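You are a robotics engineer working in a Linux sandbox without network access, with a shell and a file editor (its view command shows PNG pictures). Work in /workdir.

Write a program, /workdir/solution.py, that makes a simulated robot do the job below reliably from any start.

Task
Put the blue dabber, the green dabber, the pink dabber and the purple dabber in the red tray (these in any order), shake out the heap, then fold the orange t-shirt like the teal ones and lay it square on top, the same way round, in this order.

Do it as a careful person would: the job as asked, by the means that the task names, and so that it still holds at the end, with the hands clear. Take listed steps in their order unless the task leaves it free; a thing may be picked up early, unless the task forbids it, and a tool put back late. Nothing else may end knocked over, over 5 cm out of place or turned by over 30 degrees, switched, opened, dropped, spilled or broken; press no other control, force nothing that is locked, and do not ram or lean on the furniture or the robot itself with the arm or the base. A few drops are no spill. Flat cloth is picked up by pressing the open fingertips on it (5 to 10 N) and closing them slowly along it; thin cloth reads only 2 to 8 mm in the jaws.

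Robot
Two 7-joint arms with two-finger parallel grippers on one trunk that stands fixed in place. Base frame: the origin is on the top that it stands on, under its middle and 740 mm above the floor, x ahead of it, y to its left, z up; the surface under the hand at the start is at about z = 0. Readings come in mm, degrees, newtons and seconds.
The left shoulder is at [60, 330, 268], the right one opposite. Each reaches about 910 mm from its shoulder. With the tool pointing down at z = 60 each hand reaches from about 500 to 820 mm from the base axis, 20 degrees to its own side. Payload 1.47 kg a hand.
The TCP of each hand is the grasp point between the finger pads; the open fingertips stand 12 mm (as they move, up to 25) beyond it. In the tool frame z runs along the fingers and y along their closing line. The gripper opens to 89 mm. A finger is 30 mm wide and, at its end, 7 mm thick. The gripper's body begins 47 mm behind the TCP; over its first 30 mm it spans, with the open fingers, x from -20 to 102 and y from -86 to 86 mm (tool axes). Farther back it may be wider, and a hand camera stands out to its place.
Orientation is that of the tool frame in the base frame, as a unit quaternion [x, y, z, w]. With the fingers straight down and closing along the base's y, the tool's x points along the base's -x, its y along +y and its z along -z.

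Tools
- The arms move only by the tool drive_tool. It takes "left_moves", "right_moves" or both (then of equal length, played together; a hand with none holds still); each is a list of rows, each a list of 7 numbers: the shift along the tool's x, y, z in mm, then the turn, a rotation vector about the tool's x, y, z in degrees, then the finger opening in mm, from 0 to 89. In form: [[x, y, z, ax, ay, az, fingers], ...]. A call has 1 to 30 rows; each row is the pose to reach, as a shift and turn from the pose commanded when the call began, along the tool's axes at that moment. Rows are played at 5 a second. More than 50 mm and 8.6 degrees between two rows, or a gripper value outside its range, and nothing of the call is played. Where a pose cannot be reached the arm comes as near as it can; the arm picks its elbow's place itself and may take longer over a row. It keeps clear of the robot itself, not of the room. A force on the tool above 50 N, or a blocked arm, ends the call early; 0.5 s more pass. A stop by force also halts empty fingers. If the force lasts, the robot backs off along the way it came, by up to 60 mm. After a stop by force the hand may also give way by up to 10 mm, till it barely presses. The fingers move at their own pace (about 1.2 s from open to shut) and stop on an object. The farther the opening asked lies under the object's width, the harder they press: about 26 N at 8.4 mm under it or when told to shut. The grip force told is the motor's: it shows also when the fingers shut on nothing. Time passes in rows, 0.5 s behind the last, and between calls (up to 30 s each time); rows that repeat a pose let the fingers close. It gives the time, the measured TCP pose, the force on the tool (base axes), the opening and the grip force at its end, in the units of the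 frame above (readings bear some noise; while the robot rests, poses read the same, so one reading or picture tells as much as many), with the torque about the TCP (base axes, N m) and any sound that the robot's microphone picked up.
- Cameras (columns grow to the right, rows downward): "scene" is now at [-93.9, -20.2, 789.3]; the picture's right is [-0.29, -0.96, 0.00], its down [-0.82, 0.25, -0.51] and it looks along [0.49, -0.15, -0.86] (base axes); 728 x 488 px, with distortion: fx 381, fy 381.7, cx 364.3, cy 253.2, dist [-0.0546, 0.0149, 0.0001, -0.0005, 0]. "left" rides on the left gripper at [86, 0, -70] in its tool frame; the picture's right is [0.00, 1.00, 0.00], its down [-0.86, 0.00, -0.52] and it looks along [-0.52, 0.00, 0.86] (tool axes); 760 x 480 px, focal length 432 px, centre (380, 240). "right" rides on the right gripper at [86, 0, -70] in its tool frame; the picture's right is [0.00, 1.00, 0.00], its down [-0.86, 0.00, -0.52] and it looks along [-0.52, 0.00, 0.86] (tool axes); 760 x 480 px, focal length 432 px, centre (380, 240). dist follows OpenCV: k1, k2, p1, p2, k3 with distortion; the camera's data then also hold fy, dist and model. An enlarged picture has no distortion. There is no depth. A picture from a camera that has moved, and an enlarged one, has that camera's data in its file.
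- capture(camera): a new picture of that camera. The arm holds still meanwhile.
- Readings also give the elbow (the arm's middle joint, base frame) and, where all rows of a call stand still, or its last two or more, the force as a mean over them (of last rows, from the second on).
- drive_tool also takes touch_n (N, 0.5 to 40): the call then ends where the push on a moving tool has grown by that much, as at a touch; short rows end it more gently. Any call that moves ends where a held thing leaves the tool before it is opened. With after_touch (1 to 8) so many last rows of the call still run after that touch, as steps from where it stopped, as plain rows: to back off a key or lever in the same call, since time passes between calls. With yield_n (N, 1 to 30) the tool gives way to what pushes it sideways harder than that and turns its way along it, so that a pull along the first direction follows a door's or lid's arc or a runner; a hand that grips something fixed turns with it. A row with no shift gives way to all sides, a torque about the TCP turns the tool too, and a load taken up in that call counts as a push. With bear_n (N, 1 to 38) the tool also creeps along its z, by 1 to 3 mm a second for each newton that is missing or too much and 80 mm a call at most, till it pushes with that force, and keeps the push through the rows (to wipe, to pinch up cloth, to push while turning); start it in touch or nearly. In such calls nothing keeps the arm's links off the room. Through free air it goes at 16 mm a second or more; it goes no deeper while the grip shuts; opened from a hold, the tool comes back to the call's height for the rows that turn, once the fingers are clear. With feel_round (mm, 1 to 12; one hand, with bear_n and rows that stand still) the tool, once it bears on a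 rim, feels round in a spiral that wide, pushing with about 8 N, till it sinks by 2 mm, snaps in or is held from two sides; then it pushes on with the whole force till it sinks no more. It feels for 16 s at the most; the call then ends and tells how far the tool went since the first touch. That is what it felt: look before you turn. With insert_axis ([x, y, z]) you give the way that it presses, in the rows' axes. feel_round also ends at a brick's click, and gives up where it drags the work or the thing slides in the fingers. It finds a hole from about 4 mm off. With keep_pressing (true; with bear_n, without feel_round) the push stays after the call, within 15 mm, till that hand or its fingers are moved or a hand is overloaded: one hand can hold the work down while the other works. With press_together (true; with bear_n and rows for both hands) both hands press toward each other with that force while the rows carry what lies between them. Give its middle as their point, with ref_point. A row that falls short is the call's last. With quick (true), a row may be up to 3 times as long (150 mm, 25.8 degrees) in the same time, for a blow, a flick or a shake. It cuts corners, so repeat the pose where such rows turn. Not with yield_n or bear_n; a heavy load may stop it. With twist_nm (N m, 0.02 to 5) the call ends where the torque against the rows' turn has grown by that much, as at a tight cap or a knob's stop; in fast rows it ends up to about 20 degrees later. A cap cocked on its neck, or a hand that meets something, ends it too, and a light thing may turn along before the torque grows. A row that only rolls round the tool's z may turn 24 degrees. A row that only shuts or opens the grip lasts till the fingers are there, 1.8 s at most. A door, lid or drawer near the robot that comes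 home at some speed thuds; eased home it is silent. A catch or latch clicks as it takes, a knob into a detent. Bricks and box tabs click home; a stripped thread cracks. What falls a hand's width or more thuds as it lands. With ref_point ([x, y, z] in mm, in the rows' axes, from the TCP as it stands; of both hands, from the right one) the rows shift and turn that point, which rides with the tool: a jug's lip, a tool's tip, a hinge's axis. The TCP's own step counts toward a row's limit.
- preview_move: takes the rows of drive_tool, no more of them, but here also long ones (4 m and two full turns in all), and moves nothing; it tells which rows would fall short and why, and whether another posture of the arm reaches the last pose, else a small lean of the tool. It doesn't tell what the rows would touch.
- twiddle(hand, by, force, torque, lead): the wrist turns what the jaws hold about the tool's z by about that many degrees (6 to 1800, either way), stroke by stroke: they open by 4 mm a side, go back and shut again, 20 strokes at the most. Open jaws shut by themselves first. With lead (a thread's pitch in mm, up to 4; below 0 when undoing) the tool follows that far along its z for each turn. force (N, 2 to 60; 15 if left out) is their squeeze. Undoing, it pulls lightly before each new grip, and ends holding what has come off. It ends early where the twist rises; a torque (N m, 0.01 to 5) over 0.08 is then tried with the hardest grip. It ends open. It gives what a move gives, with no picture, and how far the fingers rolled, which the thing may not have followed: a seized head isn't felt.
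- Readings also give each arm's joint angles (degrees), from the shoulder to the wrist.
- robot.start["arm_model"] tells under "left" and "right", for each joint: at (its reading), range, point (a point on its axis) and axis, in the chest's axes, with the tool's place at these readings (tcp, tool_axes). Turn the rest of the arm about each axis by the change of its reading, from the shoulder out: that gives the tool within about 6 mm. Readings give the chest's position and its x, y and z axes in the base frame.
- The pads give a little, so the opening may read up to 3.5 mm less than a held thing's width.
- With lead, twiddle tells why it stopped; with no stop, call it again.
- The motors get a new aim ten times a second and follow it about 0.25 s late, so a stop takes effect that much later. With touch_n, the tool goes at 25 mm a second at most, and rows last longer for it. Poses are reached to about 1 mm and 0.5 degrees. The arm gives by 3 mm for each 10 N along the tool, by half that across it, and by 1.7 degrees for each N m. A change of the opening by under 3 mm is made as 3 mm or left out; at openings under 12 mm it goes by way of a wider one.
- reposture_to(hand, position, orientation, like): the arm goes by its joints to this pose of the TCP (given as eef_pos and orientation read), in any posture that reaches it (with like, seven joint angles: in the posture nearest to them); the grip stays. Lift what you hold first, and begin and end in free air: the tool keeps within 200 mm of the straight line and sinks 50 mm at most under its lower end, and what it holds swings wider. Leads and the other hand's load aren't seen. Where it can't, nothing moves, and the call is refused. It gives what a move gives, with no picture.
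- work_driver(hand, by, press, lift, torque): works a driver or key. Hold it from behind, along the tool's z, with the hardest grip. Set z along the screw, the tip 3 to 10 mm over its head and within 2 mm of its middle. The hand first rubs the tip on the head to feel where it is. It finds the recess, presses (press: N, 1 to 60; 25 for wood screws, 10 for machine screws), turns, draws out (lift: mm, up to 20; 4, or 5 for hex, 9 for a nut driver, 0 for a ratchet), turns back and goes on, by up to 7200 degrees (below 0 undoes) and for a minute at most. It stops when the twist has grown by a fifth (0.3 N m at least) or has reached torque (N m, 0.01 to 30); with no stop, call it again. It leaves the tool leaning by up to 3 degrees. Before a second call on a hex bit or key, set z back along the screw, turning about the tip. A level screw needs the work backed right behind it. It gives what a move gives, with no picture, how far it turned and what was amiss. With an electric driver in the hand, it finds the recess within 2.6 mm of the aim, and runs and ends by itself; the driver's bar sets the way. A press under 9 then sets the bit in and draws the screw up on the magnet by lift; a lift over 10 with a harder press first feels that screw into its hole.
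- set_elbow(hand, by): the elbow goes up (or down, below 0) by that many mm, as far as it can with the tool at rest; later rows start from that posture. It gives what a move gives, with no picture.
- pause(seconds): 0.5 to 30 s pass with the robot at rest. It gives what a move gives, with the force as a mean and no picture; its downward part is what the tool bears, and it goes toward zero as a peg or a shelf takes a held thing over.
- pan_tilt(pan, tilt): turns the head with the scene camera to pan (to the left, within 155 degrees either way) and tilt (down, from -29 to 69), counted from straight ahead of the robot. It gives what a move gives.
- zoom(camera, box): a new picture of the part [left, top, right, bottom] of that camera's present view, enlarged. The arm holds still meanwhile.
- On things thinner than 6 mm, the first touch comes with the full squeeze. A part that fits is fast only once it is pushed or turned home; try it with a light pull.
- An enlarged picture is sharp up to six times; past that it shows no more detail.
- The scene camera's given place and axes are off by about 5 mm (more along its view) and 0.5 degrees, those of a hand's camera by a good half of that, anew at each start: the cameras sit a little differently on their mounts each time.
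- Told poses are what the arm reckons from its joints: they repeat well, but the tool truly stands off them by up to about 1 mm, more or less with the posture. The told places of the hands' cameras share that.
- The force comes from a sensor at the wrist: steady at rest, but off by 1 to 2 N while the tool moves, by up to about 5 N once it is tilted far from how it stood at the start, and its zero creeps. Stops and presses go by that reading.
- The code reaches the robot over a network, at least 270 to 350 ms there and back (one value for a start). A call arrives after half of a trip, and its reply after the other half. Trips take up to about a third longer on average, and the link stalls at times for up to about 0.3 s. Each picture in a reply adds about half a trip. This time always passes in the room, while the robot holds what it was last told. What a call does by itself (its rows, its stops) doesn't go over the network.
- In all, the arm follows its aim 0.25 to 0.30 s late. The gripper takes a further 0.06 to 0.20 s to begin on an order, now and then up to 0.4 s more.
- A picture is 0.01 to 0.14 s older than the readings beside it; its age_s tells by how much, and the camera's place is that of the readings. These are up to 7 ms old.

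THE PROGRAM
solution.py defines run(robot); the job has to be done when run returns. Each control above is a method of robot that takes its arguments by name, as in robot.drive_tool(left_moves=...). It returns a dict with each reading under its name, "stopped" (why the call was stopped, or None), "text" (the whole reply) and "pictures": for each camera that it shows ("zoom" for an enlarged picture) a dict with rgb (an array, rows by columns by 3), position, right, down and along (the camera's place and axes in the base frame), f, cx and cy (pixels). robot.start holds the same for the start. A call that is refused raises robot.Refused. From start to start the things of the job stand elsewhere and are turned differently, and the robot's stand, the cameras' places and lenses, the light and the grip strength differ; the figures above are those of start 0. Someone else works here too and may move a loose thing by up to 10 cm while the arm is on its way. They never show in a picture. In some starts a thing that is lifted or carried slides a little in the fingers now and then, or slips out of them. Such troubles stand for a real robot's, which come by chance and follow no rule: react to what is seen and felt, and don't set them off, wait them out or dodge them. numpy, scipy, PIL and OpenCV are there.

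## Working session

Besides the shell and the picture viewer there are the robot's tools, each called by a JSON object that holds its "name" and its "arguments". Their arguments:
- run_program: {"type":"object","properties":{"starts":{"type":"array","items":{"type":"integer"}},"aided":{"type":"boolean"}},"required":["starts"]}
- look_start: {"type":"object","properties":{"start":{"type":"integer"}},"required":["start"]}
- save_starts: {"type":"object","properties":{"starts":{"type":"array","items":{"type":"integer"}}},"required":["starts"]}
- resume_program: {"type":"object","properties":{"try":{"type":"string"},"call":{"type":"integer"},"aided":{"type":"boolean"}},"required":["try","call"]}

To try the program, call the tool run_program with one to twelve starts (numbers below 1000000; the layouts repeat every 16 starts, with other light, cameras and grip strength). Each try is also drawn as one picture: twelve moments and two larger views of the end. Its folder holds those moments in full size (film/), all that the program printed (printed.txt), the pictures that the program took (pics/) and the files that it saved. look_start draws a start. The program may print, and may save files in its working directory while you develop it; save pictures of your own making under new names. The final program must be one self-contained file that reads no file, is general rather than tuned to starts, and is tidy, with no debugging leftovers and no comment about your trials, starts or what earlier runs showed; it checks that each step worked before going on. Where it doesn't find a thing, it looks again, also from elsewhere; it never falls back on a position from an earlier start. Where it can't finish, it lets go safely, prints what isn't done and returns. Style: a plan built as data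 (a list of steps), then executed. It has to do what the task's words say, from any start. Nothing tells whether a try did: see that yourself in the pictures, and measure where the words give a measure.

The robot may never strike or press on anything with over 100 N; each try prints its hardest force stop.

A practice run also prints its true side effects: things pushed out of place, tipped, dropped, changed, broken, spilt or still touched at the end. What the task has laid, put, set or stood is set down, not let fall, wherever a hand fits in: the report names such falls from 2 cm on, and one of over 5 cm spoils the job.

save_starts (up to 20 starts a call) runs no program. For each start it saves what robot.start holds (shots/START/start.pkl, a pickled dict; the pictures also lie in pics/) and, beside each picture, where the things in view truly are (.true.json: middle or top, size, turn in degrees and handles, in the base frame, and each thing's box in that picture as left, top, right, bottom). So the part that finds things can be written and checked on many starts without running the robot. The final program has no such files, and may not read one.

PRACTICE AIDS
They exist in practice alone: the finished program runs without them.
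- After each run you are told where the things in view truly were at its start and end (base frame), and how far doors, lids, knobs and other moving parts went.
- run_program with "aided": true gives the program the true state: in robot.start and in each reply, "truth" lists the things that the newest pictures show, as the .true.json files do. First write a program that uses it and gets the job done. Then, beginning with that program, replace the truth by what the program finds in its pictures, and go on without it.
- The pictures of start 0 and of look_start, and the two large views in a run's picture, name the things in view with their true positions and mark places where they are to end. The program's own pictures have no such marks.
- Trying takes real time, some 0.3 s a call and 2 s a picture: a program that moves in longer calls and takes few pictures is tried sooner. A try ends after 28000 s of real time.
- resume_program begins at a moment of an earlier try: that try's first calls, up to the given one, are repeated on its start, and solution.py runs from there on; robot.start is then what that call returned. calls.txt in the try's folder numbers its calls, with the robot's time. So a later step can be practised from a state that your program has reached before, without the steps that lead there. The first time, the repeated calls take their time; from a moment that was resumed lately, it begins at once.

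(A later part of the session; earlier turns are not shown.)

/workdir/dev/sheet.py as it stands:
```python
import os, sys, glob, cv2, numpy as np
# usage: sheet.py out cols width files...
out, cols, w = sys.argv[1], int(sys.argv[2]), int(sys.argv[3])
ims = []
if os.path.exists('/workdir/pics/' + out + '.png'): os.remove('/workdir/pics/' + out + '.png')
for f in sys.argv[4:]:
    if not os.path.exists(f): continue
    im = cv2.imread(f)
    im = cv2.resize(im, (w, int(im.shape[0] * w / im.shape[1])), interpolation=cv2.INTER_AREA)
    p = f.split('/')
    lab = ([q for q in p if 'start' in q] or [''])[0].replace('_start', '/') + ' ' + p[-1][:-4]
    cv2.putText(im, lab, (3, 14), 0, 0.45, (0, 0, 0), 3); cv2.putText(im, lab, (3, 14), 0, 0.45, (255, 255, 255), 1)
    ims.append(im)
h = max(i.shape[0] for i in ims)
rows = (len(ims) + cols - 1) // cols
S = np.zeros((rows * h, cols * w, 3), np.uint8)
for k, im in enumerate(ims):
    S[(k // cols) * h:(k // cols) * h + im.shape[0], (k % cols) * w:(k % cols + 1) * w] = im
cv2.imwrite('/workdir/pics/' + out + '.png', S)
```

View /workdir/pics/b.png

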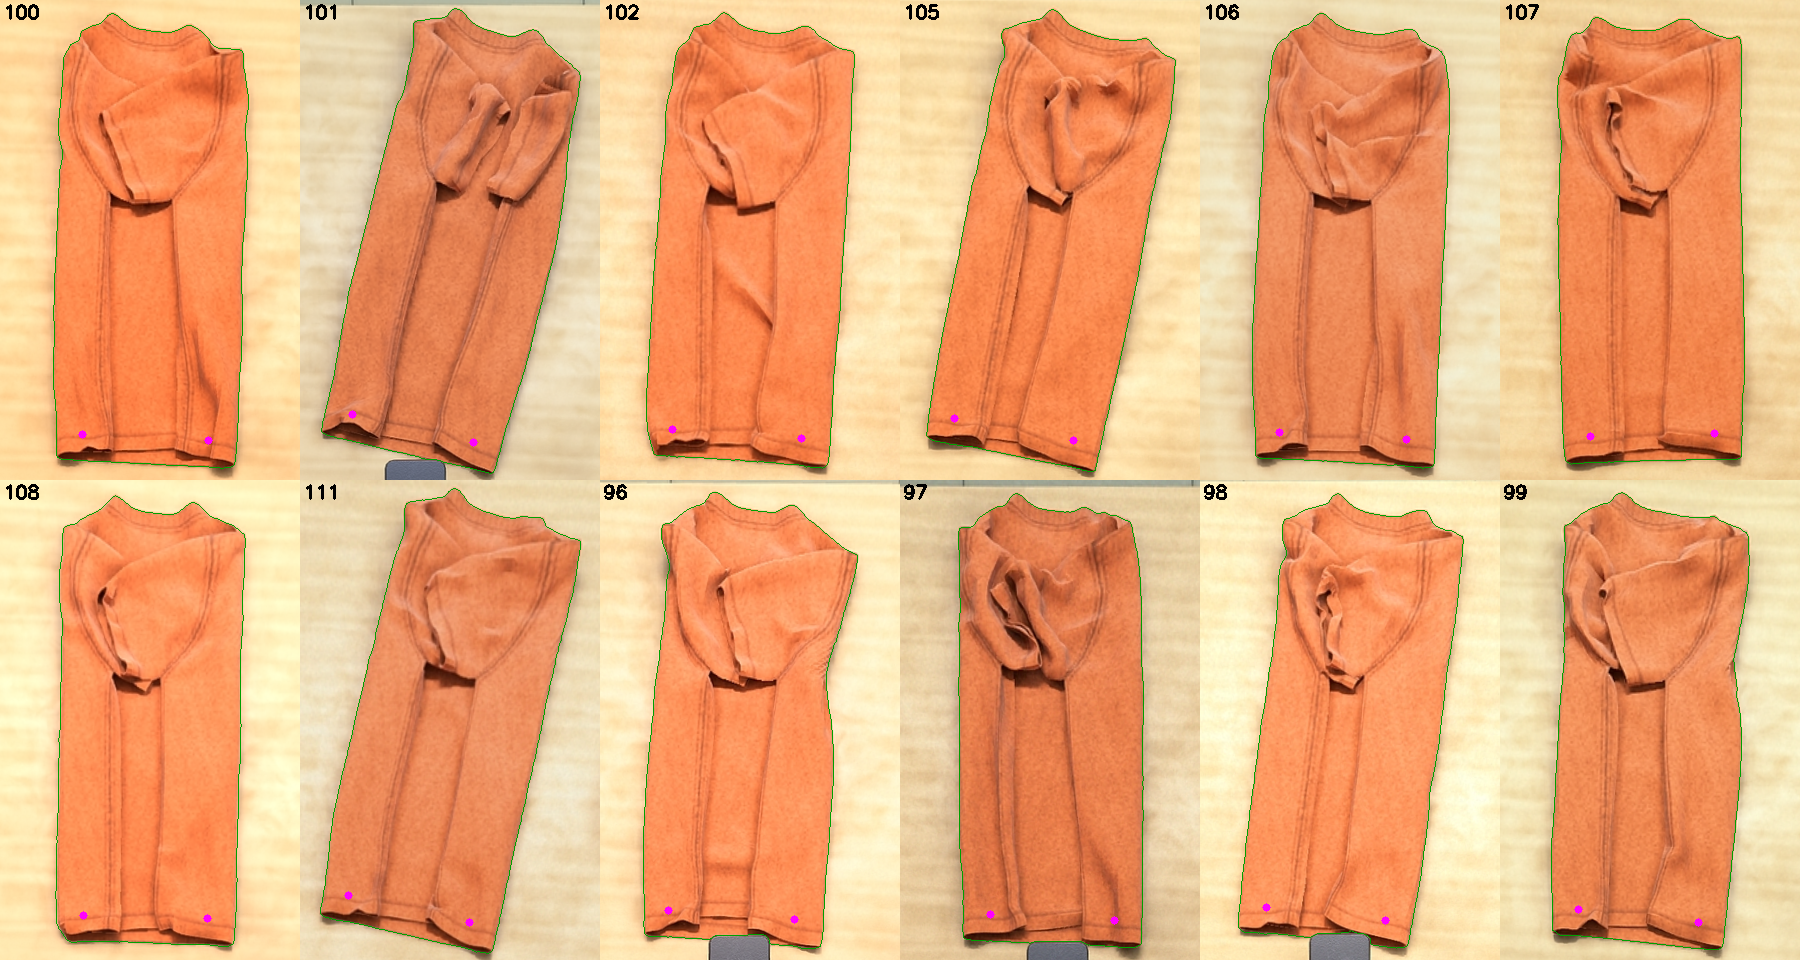

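```bash
cd /workdir && cat > dev/q2.py <<'EOF'
import glob,re,sys,json,numpy as np
for d in sorted(glob.glob(f'/workdir/runs/{sys.argv[1]}_*')):
    L=open(d+'/log.txt').read().split('STEP lay it')[-1].split('\n'); out=d.split('start')[1]; hands=None
    for l in L:
        m=re.search(r'(lift_packet|lay_on_pile).*\|l (\[.*?\]) w(\S+) F(\[.*?\]).*\|r (\[.*?\]) w(\S+)',l)
        if m: hands=np.array([json.loads(m[2]),json.loads(m[5])]); F=m[4]
        m=re.match(r'    pile \[ *(\S+) +(\S+) *\] (\S+)',l)
        if m: P=np.array([float(m[1]),float(m[2]),0]); H=float(m[3])
        m=re.match(r'    packet \[.*?\] (\S+)',l)
        if m and hands is None: h0=float(m[1]); k=0
        m=re.match(r'    truth (\[\[.*?\]\]) neck (\[.*?\]).*mid (\[.*?\]) corners (.*)',l)
        if m and hands is not None:
            own,neck,mid=[np.array(json.loads(m[i])) for i in (1,2,3)]
            h,o=(h0,hands.mean(0)) if k==0 else (H,P); k+=1
            n=np.array([-np.sin(np.radians(h)),np.cos(np.radians(h)),0]); a=np.array([n[1],-n[0],0])
            out+=f' | neck {(neck-o)@a:4.0f},{(neck-o)@n:3.0f} hem {(own[:2].mean(0)-o)@a:4.0f},{(own[:2].mean(0)-o)@n:3.0f} mid {(mid-o)@n:3.0f}'
    print(f'{out} H {H:.0f}')
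EOF
python3 dev/q2.py 032; for s in 96 97 106 105; do ls runs/032_start$s/pics/*zoom.png | tail -5 | head -4; done > /tmp/l; python3 dev/sheet.py b 4 450 $(cat /tmp/l)
```

```text
100 | neck   -3,-10 hem   22,  2 mid  -1 | neck -152, -9 hem -129, 13 mid   3 | neck -102,-17 hem  -98,  7 mid  -1 | neck -103,-16 hem  -99,  8 mid  -1 H -28
101 | neck  -17, 14 hem   19,  6 mid   2 | neck -140, 27 hem -113, 17 mid   7 | neck -101, 13 hem  -82, 13 mid   3 | neck -101, 13 hem  -82, 13 mid   3 H 14
102 H 27
105 | neck  -13, 11 hem   17,  2 mid   0 | neck -140, 10 hem -122,  6 mid   2 | neck -101, 15 hem  -83,  8 mid   2 | neck -100, 12 hem  -83,  8 mid   1 H -20
106 | neck  -14, -8 hem   20,  7 mid  -2 | neck -146, -5 hem -125, 11 mid   0 | neck -103,-16 hem -100, 10 mid  -2 | neck -101,-20 hem -100,  9 mid  -3 H 9
107 | neck  -19,  6 hem   10,  6 mid  -1 | neck -150, 13 hem -132, 10 mid   2 | neck -105,  3 hem  -92,  2 mid  -0 | neck  -95,-14 hem  -90, -1 mid  -5 H -5
108 | neck   -5,-10 hem   27,  3 mid  -0 | neck -134,-11 hem -116,  6 mid   1 | neck -106,-20 hem -107,  3 mid  -1 | neck -106,-20 hem -108,  3 mid  -1 H -21
111 | neck  -11, -7 hem   14, -3 mid  -2 | neck -128, -2 hem -123, -1 mid  -0 | neck -106,-10 hem  -86, -4 mid  -1 | neck -107, -9 hem  -86, -4 mid  -1 H -13
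96 | neck   -8, -8 hem   19,  3 mid  -3 | neck -148, -2 hem -116, 12 mid  -1 | neck -105,-17 hem  -89,  5 mid  -6 | neck -105,-19 hem  -89,  4 mid  -8 H 29
97 | neck  -18,-18 hem   22,  8 mid  -0 | neck -169, -9 hem -117, 15 mid   2 | neck -105,-33 hem  -94, -2 mid  -5 | neck -106,-32 hem  -94, -2 mid  -5 H -9
98 | neck   -6,-11 hem   28, -1 mid  -3 | neck -156,-11 hem -121,  4 mid  -0 | neck -101,-16 hem  -92,  6 mid  -0 | neck -102,-16 hem  -93,  6 mid  -1 H -26
99 | neck  -18, -2 hem   23, 10 mid   3 | neck -144, -3 hem -109, 18 mid   5 | neck -106, -9 hem  -90, 23 mid   4 | neck -106, -9 hem  -91, 23 mid   4 H -20
```

View /workdir/pics/b.png

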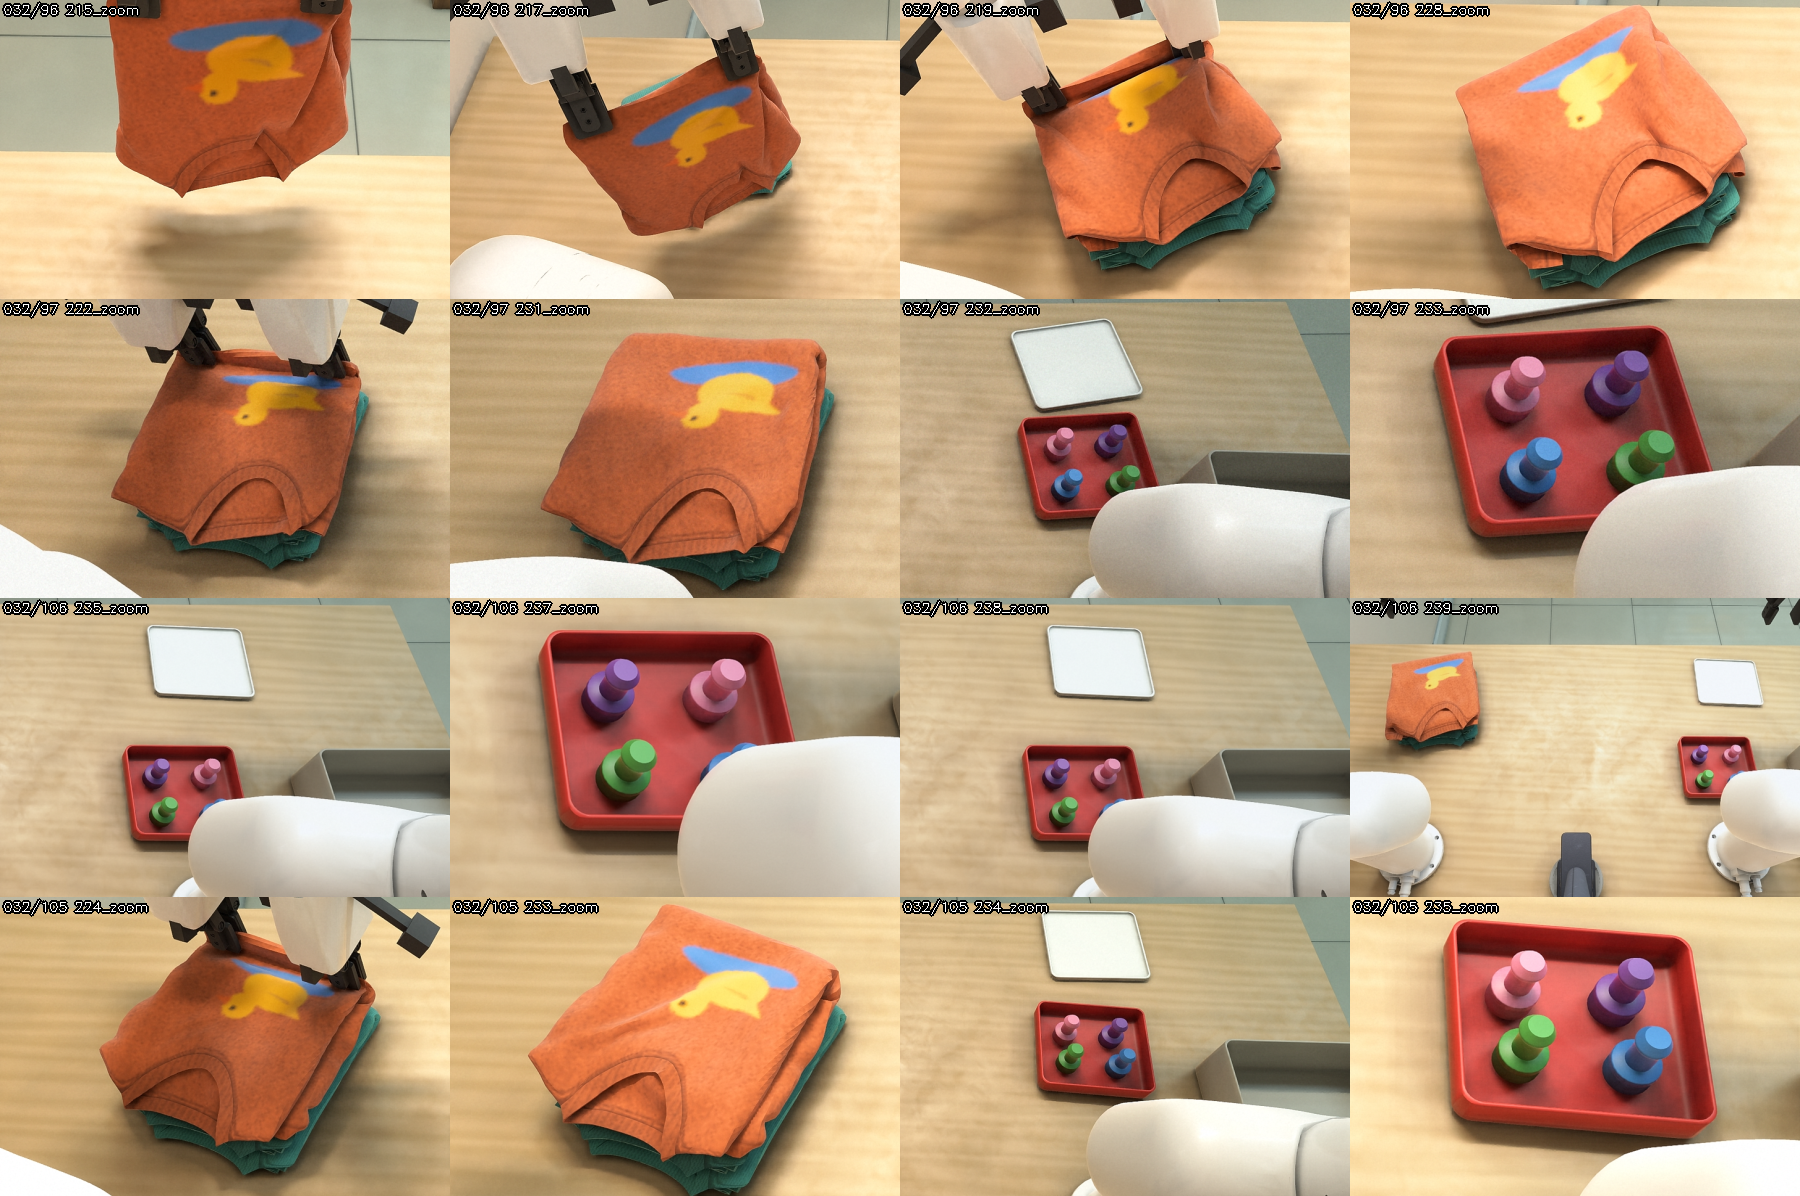

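```bash
cd /workdir && for s in 96 97 100 101 105 106 108; do echo == $s; grep -E "flat\?|creases" runs/032_start$s/log.txt | tail -5 | sed 's/np.float64//g; s/\(\.[0-9]\)[0-9]*/\1/g; s/flat? \[[^]]*\]//' | cut -c1-170; done; python3 - <<'EOF'
import cv2,glob,numpy as np
ims=[]
for s in (97,101,105,108):
  for f in sorted(glob.glob(f'/workdir/runs/032_start{s}/d*_side.png')):
    im=cv2.imread(f); ys,xs=np.nonzero((im[...,0]==0)&(im[...,1]==160)&(im[...,2]==0)); im=cv2.copyMakeBorder(im,240,240,240,240,0)
    y,x=(ys.min()+ys.max())//2,(xs.min()+xs.max())//2; a=im[y:y+480,x:x+480].copy(); cv2.putText(a,str(s),(3,18),0,.6,(0,0,0),2); ims.append(a)
cv2.imwrite('/workdir/pics/b.png',cv2.resize(np.vstack([np.hstack(ims[:4]),np.hstack(ims[4:8])]),None,fx=.8,fy=.8,interpolation=cv2.INTER_AREA))
EOF
```

```text
== 96
     -3.9 hem -4 widths [312.8 311.6 309.6 307.9] top [-6.4 -7.8 5.8 6.8 8.3] beyond []
    creases {'left': (89.7), 'right': (99.6)}
     -3.5 hem -2 widths [251.6 251.9 250.9 248.5] top [-3.6 -3.7 6.1 0.7] beyond [1.9]
    creases {'left': (87.5), 'right': (95.0)}
     -4.5 hem 1 widths [183.1 185.4 186.1 178.6 170.7 182.5] top [-10.6 5.5 5.9] beyond [4.3 7.3]
== 97
     -2.6 hem -2 widths [313.3 313.2 312.5 312.4] top [ 2.5 -4.8 7.6 13.3 15.1] beyond []
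    creases {'left': (89.7), 'right': (99.8)}
     -1.5 hem -4 widths [247.6 250.6 252.6 253.6] top [ 4.3 -5. 6.9 4.2] beyond [3.4]
    creases {'left': (89.7), 'right': (84.0)}
     0.4 hem -6 widths [180. 182.7 183.2 183.4 182.3 181. ] top [-3.8 7.5 1.9] beyond [2.4 2.4]
== 100
     -3.8 hem -1 widths [312.8 312.6 312.7 313.1] top [-3.2 -7.5 7. 10.8 19. ] beyond []
    creases {'left': (90.7), 'right': (100.0)}
     -2.7 hem 0 widths [248.3 250.3 252.4 253.3] top [ 0.4 -3.9 6.6 12. ] beyond [3.2]
    creases {'left': (91.0), 'right': (84.7)}
     -1.5 hem -3 widths [184.5 187.5 187.7 186.6 187.6 185.7] top [-10.2 6.4 5.9] beyond [4.8 4.7]
== 101
     -14.3 hem 0 widths [316.3 313.9 314.3 313.4] top [-3.8 -9.2 4.1 9.4 8.2] beyond []
    creases {'left': (89.7), 'right': (99.2)}
     -13.0 hem -2 widths [245.5 246.9 249.8 249.1] top [-1.5 -5.2 5. 8.6] beyond [0.4]
    creases {'left': (89.8), 'right': (90.7)}
     -12.8 hem 0 widths [182.2 187.5 189.8 188.9 183.9 173. ] top [-9.5 4.3 9.4] beyond [4.7 5.8]
== 105
     -11.5 hem -1 widths [315.7 315.5 315. 315.4] top [ 3.3 -2.3 4.3 11.8 11.5] beyond []
    creases {'left': (89.0), 'right': (94.6)}
     -11.4 hem 0 widths [256.5 255.8 255.9 256.2] top [ 5.4 -1.2 4. 8.4] beyond [4.1]
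    creases {'left': (84.3), 'right': (87.4)}
     -11.7 hem 2 widths [177.7 179.1 179.8 179.8 177.8 177.4] top [-0.2 2.8 3.9] beyond [0.5 0.4]
== 106
     -5.0 hem 0 widths [314.8 314.1 314. 314.3] top [-7. -8.3 4.2 9.8 13.7] beyond []
    creases {'left': (90.4), 'right': (100.0)}
     -3.3 hem -1 widths [251.2 253.4 254.6 256.5] top [-2.1 -0.9 5. 2.9] beyond [3.8]
    creases {'left': (88.9), 'right': (85.6)}
     -2.8 hem -1 widths [185.1 186.3 187.3 186.3 186.1 184.1] top [-0.1 4.5 1.7] beyond [4.2 3.9]
== 108
     -2.6 hem 0 widths [315.5 315.3 314.4 314.4] top [ 1.7 -5.6 6.1 10.8 10.3] beyond []
    creases {'left': (89.5), 'right': (97.9)}
     -2.9 hem 2 widths [256.4 255.4 255.4 254.4] top [ 2.8 -4.7 5.2 9.3] beyond [4.6]
    creases {'left': (83.8), 'right': (86.2)}
     -1.2 hem -1 widths [180.5 180.1 180.5 180.3 179.9 182.9] top [-4.3 3.8 -1.4] beyond [2.1 1.6]
```

View /workdir/pics/b.png

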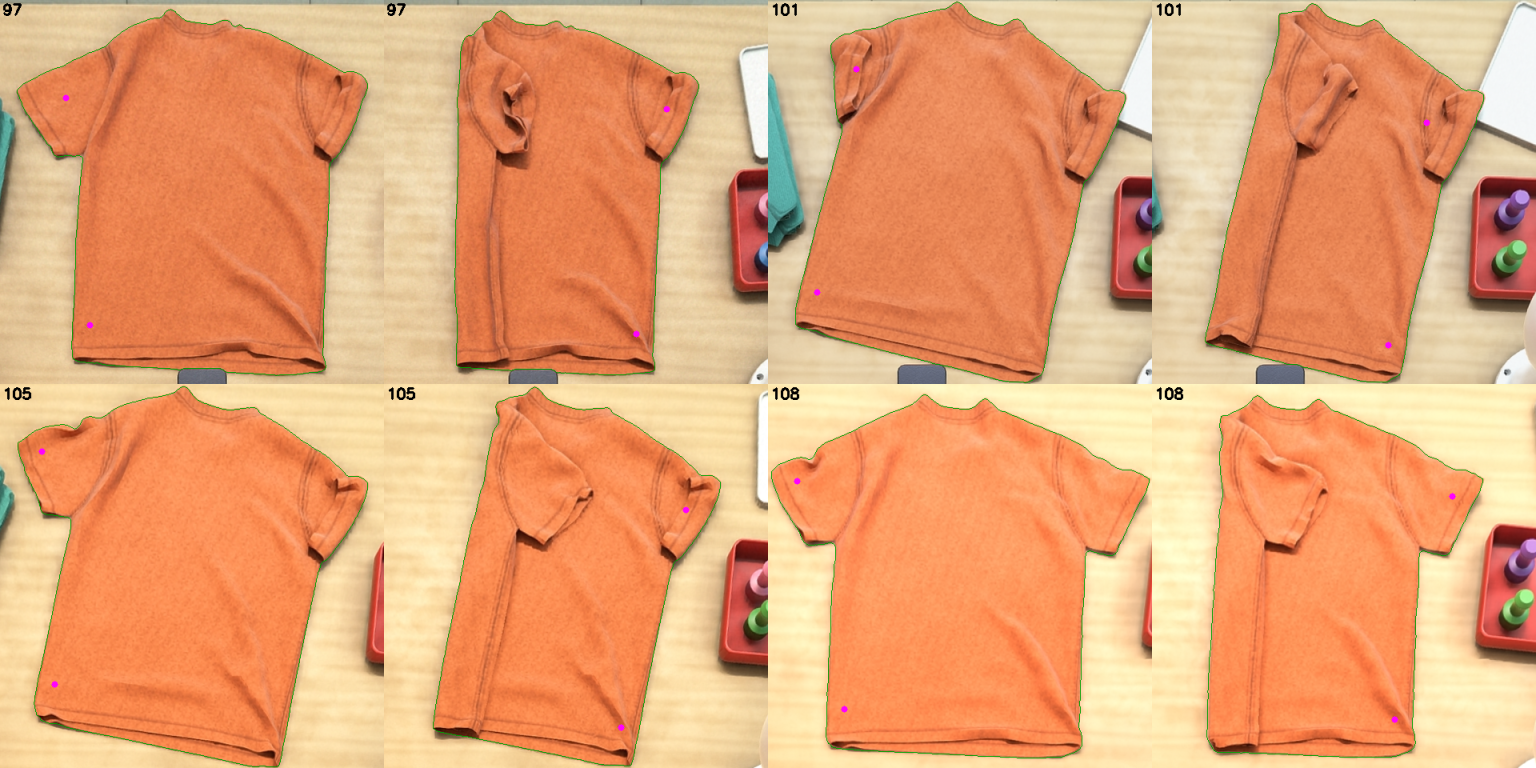

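```bash
cd /workdir && grep -h SETBACK runs/0{1,2,3}*/log.txt | cut -c1-90 | sort | uniq -c | sort -rn | head -30; grep -l "moved" runs/*/printed.txt; grep -il "slip\|leaves the tool\|left the" runs/*/log.txt | head -20; cat src/5_dabbers.py
```

```text
     18     SETBACK the shirt is not folded neatly
     10     SETBACK a hand fell short of its pose
      6     SETBACK the shirt does not come to lie flat
      3     SETBACK the shirt does not lie straight and flat
      2     SETBACK the shirt has been moved
      2     SETBACK the shirt does not lie square on the pile
      2     SETBACK the fingers met something above the cloth
      1     SETBACK the pile does not stay in place
      1     SETBACK the fingers do not hold the cloth
      1     SETBACK stopped in row 5 (right hand): the force on the tool passed its limit at 50 N 
      1     SETBACK stopped in row 5 (left hand): the force on the tool passed its limit at 50 N (
      1     SETBACK stopped in row 4 (right hand): the held thing left the tool; the commanded pos
      1     SETBACK stopped in row 23 (right hand): the arm was blocked (upper arm on something ou
      1     SETBACK stopped in row 16 (left hand): the arm was blocked (upper arm on something out
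runs/006_start3/printed.txt
runs/013_start0/printed.txt
runs/013_start6/printed.txt
runs/014_start5/log.txt


# ------------------------------------------------------------------------------------------- dabbers

DABBERS = ("blue", "green", "pink", "purple")
DABBER_PARTS = ((16.5, 0, 20), (7.5, 20, 43), (10.0, 43, 53))       # radius, from, to along its axis
TRAY_SIZE, TRAY_RIM, TRAY_FLOOR = np.array([140.0, 160.0]), 30.0, 4.0
KNOB_GRIP_Z, LYING_GRIP_Z = 33.0, 10.0
DABBER_LEAN = -14.0     # lets the hand set a dabber upright close to its own shoulder


@dataclass
class Dabber:
    xy: np.ndarray      # the middle of its wide foot
    lying: float = None  # the heading from foot to knob if it has fallen over


def dabber_body(xy, lying=None):
    ring = unit(np.arange(0, 360, 20)).T
    parts = [np.vstack([at_height(radius * ring, z) for z in ends]) for radius, *ends in DABBER_PARTS]
    if lying is None:
        return [part + [*xy, TRAY_FLOOR] for part in parts]
    turn = Rotation.from_euler("yz", [95, lying], degrees=True)
    return [turn.apply(part - [0, 0, 10]) + [*xy, 19] for part in parts]


def overlap(a, b):
    return np.count_nonzero(a & b) / max(np.count_nonzero(a | b), 1)


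def find_dabber(job, view, colour, close=False):
    """The dabber of that colour in a view, or None. From close by it also tells how a fallen one lies."""
    mask = morph(view.named(colour), cv2.MORPH_CLOSE, 3)
    cloth = view.named("teal") | view.orange()
    best, found = 0.35, None
    for blob in blobs(mask, 40)[:4]:
        start = view.middle(blob, 26)
        around = morph(blob, cv2.MORPH_DILATE, 6) & ~morph(blob, cv2.MORPH_DILATE, 3)
        if not 0 < start[0] < job.far_edge + 10 or (colour == "blue" and cloth[around].mean() > 0.5):
            continue
        xy, score = climb(lambda v: overlap(view.silhouette(dabber_body(v)), blob), start, [4, 4])
        options = [(score + 0.06, Dabber(xy))]
        if close and score < 0.8:
            for heading in range(0, 360, 60):
                v, fit = climb(lambda v: overlap(view.silhouette(dabber_body(v[:2], v[2])), blob),
                               [*(view.middle(blob, 18) - 9 * unit(heading)), heading], [4, 4, 16], 3)
                options.append((fit, Dabber(v[:2], v[2])))
        note("dabber", colour, [(round(s, 2), d) for s, d in options])  #DEV
        for score, dabber in options:
            if score > best:
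                best, found = score, dabber
    return found


def seek_dabber(job, colour):
    """Looks over the table with the scene camera, then from several places with the hands' cameras."""
    for low, high in (((100, -620), (job.far_edge, -100)), ((60, -450), (job.far_edge, 450))):
        dabber = find_dabber(job, job.eyes.zoom(low, high), colour)
        if dabber:
            return dabber
    for hand, direction in (("right", 0), ("right", -35), ("right", 40), ("left", -40), ("left", 0)):
        job.arms.park([other for other in HANDS if other != hand])
        job.arms.travel(hand, Pose(SHOULDER[hand] + 420 * unit(direction), 280, 180 + direction, lean=10))
        dabber = find_dabber(job, job.eyes.hand(hand), colour)
        if dabber:
            return dabber
    raise Setback(f"the {colour} dabber is nowhere to be seen")


def find_tray(view, expected=None):
    """Fits the tray to the red in a view; only bare wood counts against it, so it may be partly hidden."""
    red = blobs(morph(view.named("red"), cv2.MORPH_OPEN, 2), 800)
    if not red:
        return None
    wood = view.band(20, 62, 0.7 * view.wood()[1]) & ~view.black()
    evidence = np.any(red, axis=0) * 1.0 - wood - 0.1

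    def score(v):
        box = Box(v[:2], v[2], TRAY_SIZE)
        rim = (box.corners(-12)[:, None] + 12 * unit(np.arange(0, 360, 30)).T).reshape(-1, 2)
        return evidence[view.silhouette([np.vstack([at_height(rim, 2), at_height(rim, TRAY_RIM)])])].sum()

    starts = [[*view.middle(red[0], 15), heading] for heading in (-45, 0, 45, 90)]
    if expected:
        starts = [[*expected.origin, expected.heading], [*starts[0][:2], expected.heading]]
    v, _ = max((climb(score, start, [8, 8, 8]) for start in starts), key=lambda result: result[1])
    note("tray", v)  #DEV
    return Box(v[:2], v[2], TRAY_SIZE, TRAY_RIM)


def seek_tray(job):
    job.tray = (find_tray(job.eyes.zoom((100, -620), (job.far_edge, -100)))
                or find_tray(job.eyes.hand("right")) or find_tray(job.eyes.scene()))
    if not job.tray:
        raise Setback("the red tray is nowhere to be seen")


def free_slot(job, hand):
    """The free quarter of the tray that is nearest to the shoulder, or else the roomiest one."""
    slots = job.tray.world(list(product((-30, 30), (-36, 36))))
    room = [min([norm(slot - xy) for xy in job.stowed.values()] + [48]) for slot in slots]
    return max(zip(slots, room), key=lambda s: 100 * s[1] - norm(s[0] - SHOULDER[hand]))[0]


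def pick_dabber(job, hand, colour, dabber):
    """Takes the dabber by its knob, or by its foot if it lies. Gives the pose of the grip."""
    arms = job.arms
    for _ in range(4):
        if dabber.lying is None:
            grip = Pose(dabber.xy, KNOB_GRIP_Z, 180 + bearing(hand, dabber.xy), 46, DABBER_LEAN)
        else:
            yaw = dabber.lying + easiest_half_turns(hand, [(dabber.xy, dabber.lying)])
            grip = Pose(dabber.xy, LYING_GRIP_Z, yaw, 56, 0)
        while arm_triangle(hand, at_height(grip.xy, HOVER), grip.lean)[1] > 630:
            grip.lean += 1
        above = Pose(grip.xy, HOVER - 10, grip.yaw, grip.opening, grip.lean)
        if norm(arms.tip(hand) - at_height(above.xy, above.z)) < 20:
            break
        arms.travel(hand, above)
        dabber = find_dabber(job, job.eyes.hand(hand), colour, close=True)
        if not dabber:
            raise Setback(f"the {colour} dabber is no longer there")
    else:
        raise Setback(f"the {colour} dabber does not stay in place")
    arms.move(*[{hand: above}] * (1 + int(abs(arms.width(hand) - grip.opening) / 15)))
    if arms.move({hand: Pose(grip.xy, 62, grip.yaw, grip.opening, grip.lean)}) or arms.move({hand: grip}, touch_n=5):
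        raise Setback(f"the fingers met something beside the {colour} dabber")
    grip.opening = 8 if dabber.lying is None else 20
    arms.move({hand: grip})
    if arms.width(hand) < grip.opening + 4:
        raise Setback(f"the fingers missed the {colour} dabber")
    return grip


def stow_dabber(job, colour):
    arms = job.arms
    job.stowed.pop(colour, None)
    arms.park()
    seek_tray(job)
    dabber = seek_dabber(job, colour)
    if job.tray.distance(dabber.xy) < -12:
        job.stowed[colour] = dabber.xy
        return
    hand = min(HANDS, key=lambda hand: max(norm(xy - SHOULDER[hand]) for xy in (dabber.xy, job.tray.origin)))
    grip = pick_dabber(job, hand, colour, dabber)
    rolled, carry_z = roll(hand, grip.xy, grip.yaw), grip.z + 72

    def holding(xy, z, opening=grip.opening):
        needed = arms.least_lean(hand, at_height(xy, z))
        lean = min(needed, grip.lean) if needed <= 0 else needed
        return {hand: Pose(xy, z, rolled + 180 + bearing(hand, xy), opening, lean)}

    way = [holding(grip.xy, carry_z)]
    for _ in range(3):
        slot = free_slot(job, hand)
        arms.move(*way, holding(slot, carry_z), shift=35)
        way, before = [], job.tray
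        now = find_tray(job.eyes.hand(hand), before)
        if not now or norm(now.world(before.local(slot)) - slot) < 10:
            break
        job.tray, job.stowed = now, {name: now.world(before.local(xy)) for name, xy in job.stowed.items()}
    if arms.width(hand) < grip.opening + 3:
        raise Setback(f"the {colour} dabber slipped out of the fingers")
    arms.move(holding(slot, grip.z + 20), shift=30)
    arms.move(holding(slot, grip.z - 5), shift=2.5, touch_n=2.5)
    z, opening = arms.tip(hand)[2], arms.width(hand) + 18
    arms.move(holding(slot, z, opening))
    arms.move(holding(slot, 70, opening), holding(slot, HOVER, opening), shift=30)
    job.stowed[colour] = slot


def check_dabbers(job):
    """Looks at the tray again, and fetches any dabber that is not in it."""
    for _ in range(3):
        job.arms.park()
        seek_tray(job)
        view = job.eyes.zoom(job.tray.origin - 110, job.tray.origin + 110)
        places = {colour: (find_dabber(job, view, colour) or seek_dabber(job, colour)).xy for colour in DABBERS}
        job.stowed = {colour: xy for colour, xy in places.items() if job.tray.distance(xy) < -12}
        if len(job.stowed) == len(DABBERS):
            return
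        for colour in set(DABBERS) - set(job.stowed):
            stow_dabber(job, colour)
    raise Setback("not all dabbers are in the tray")
```

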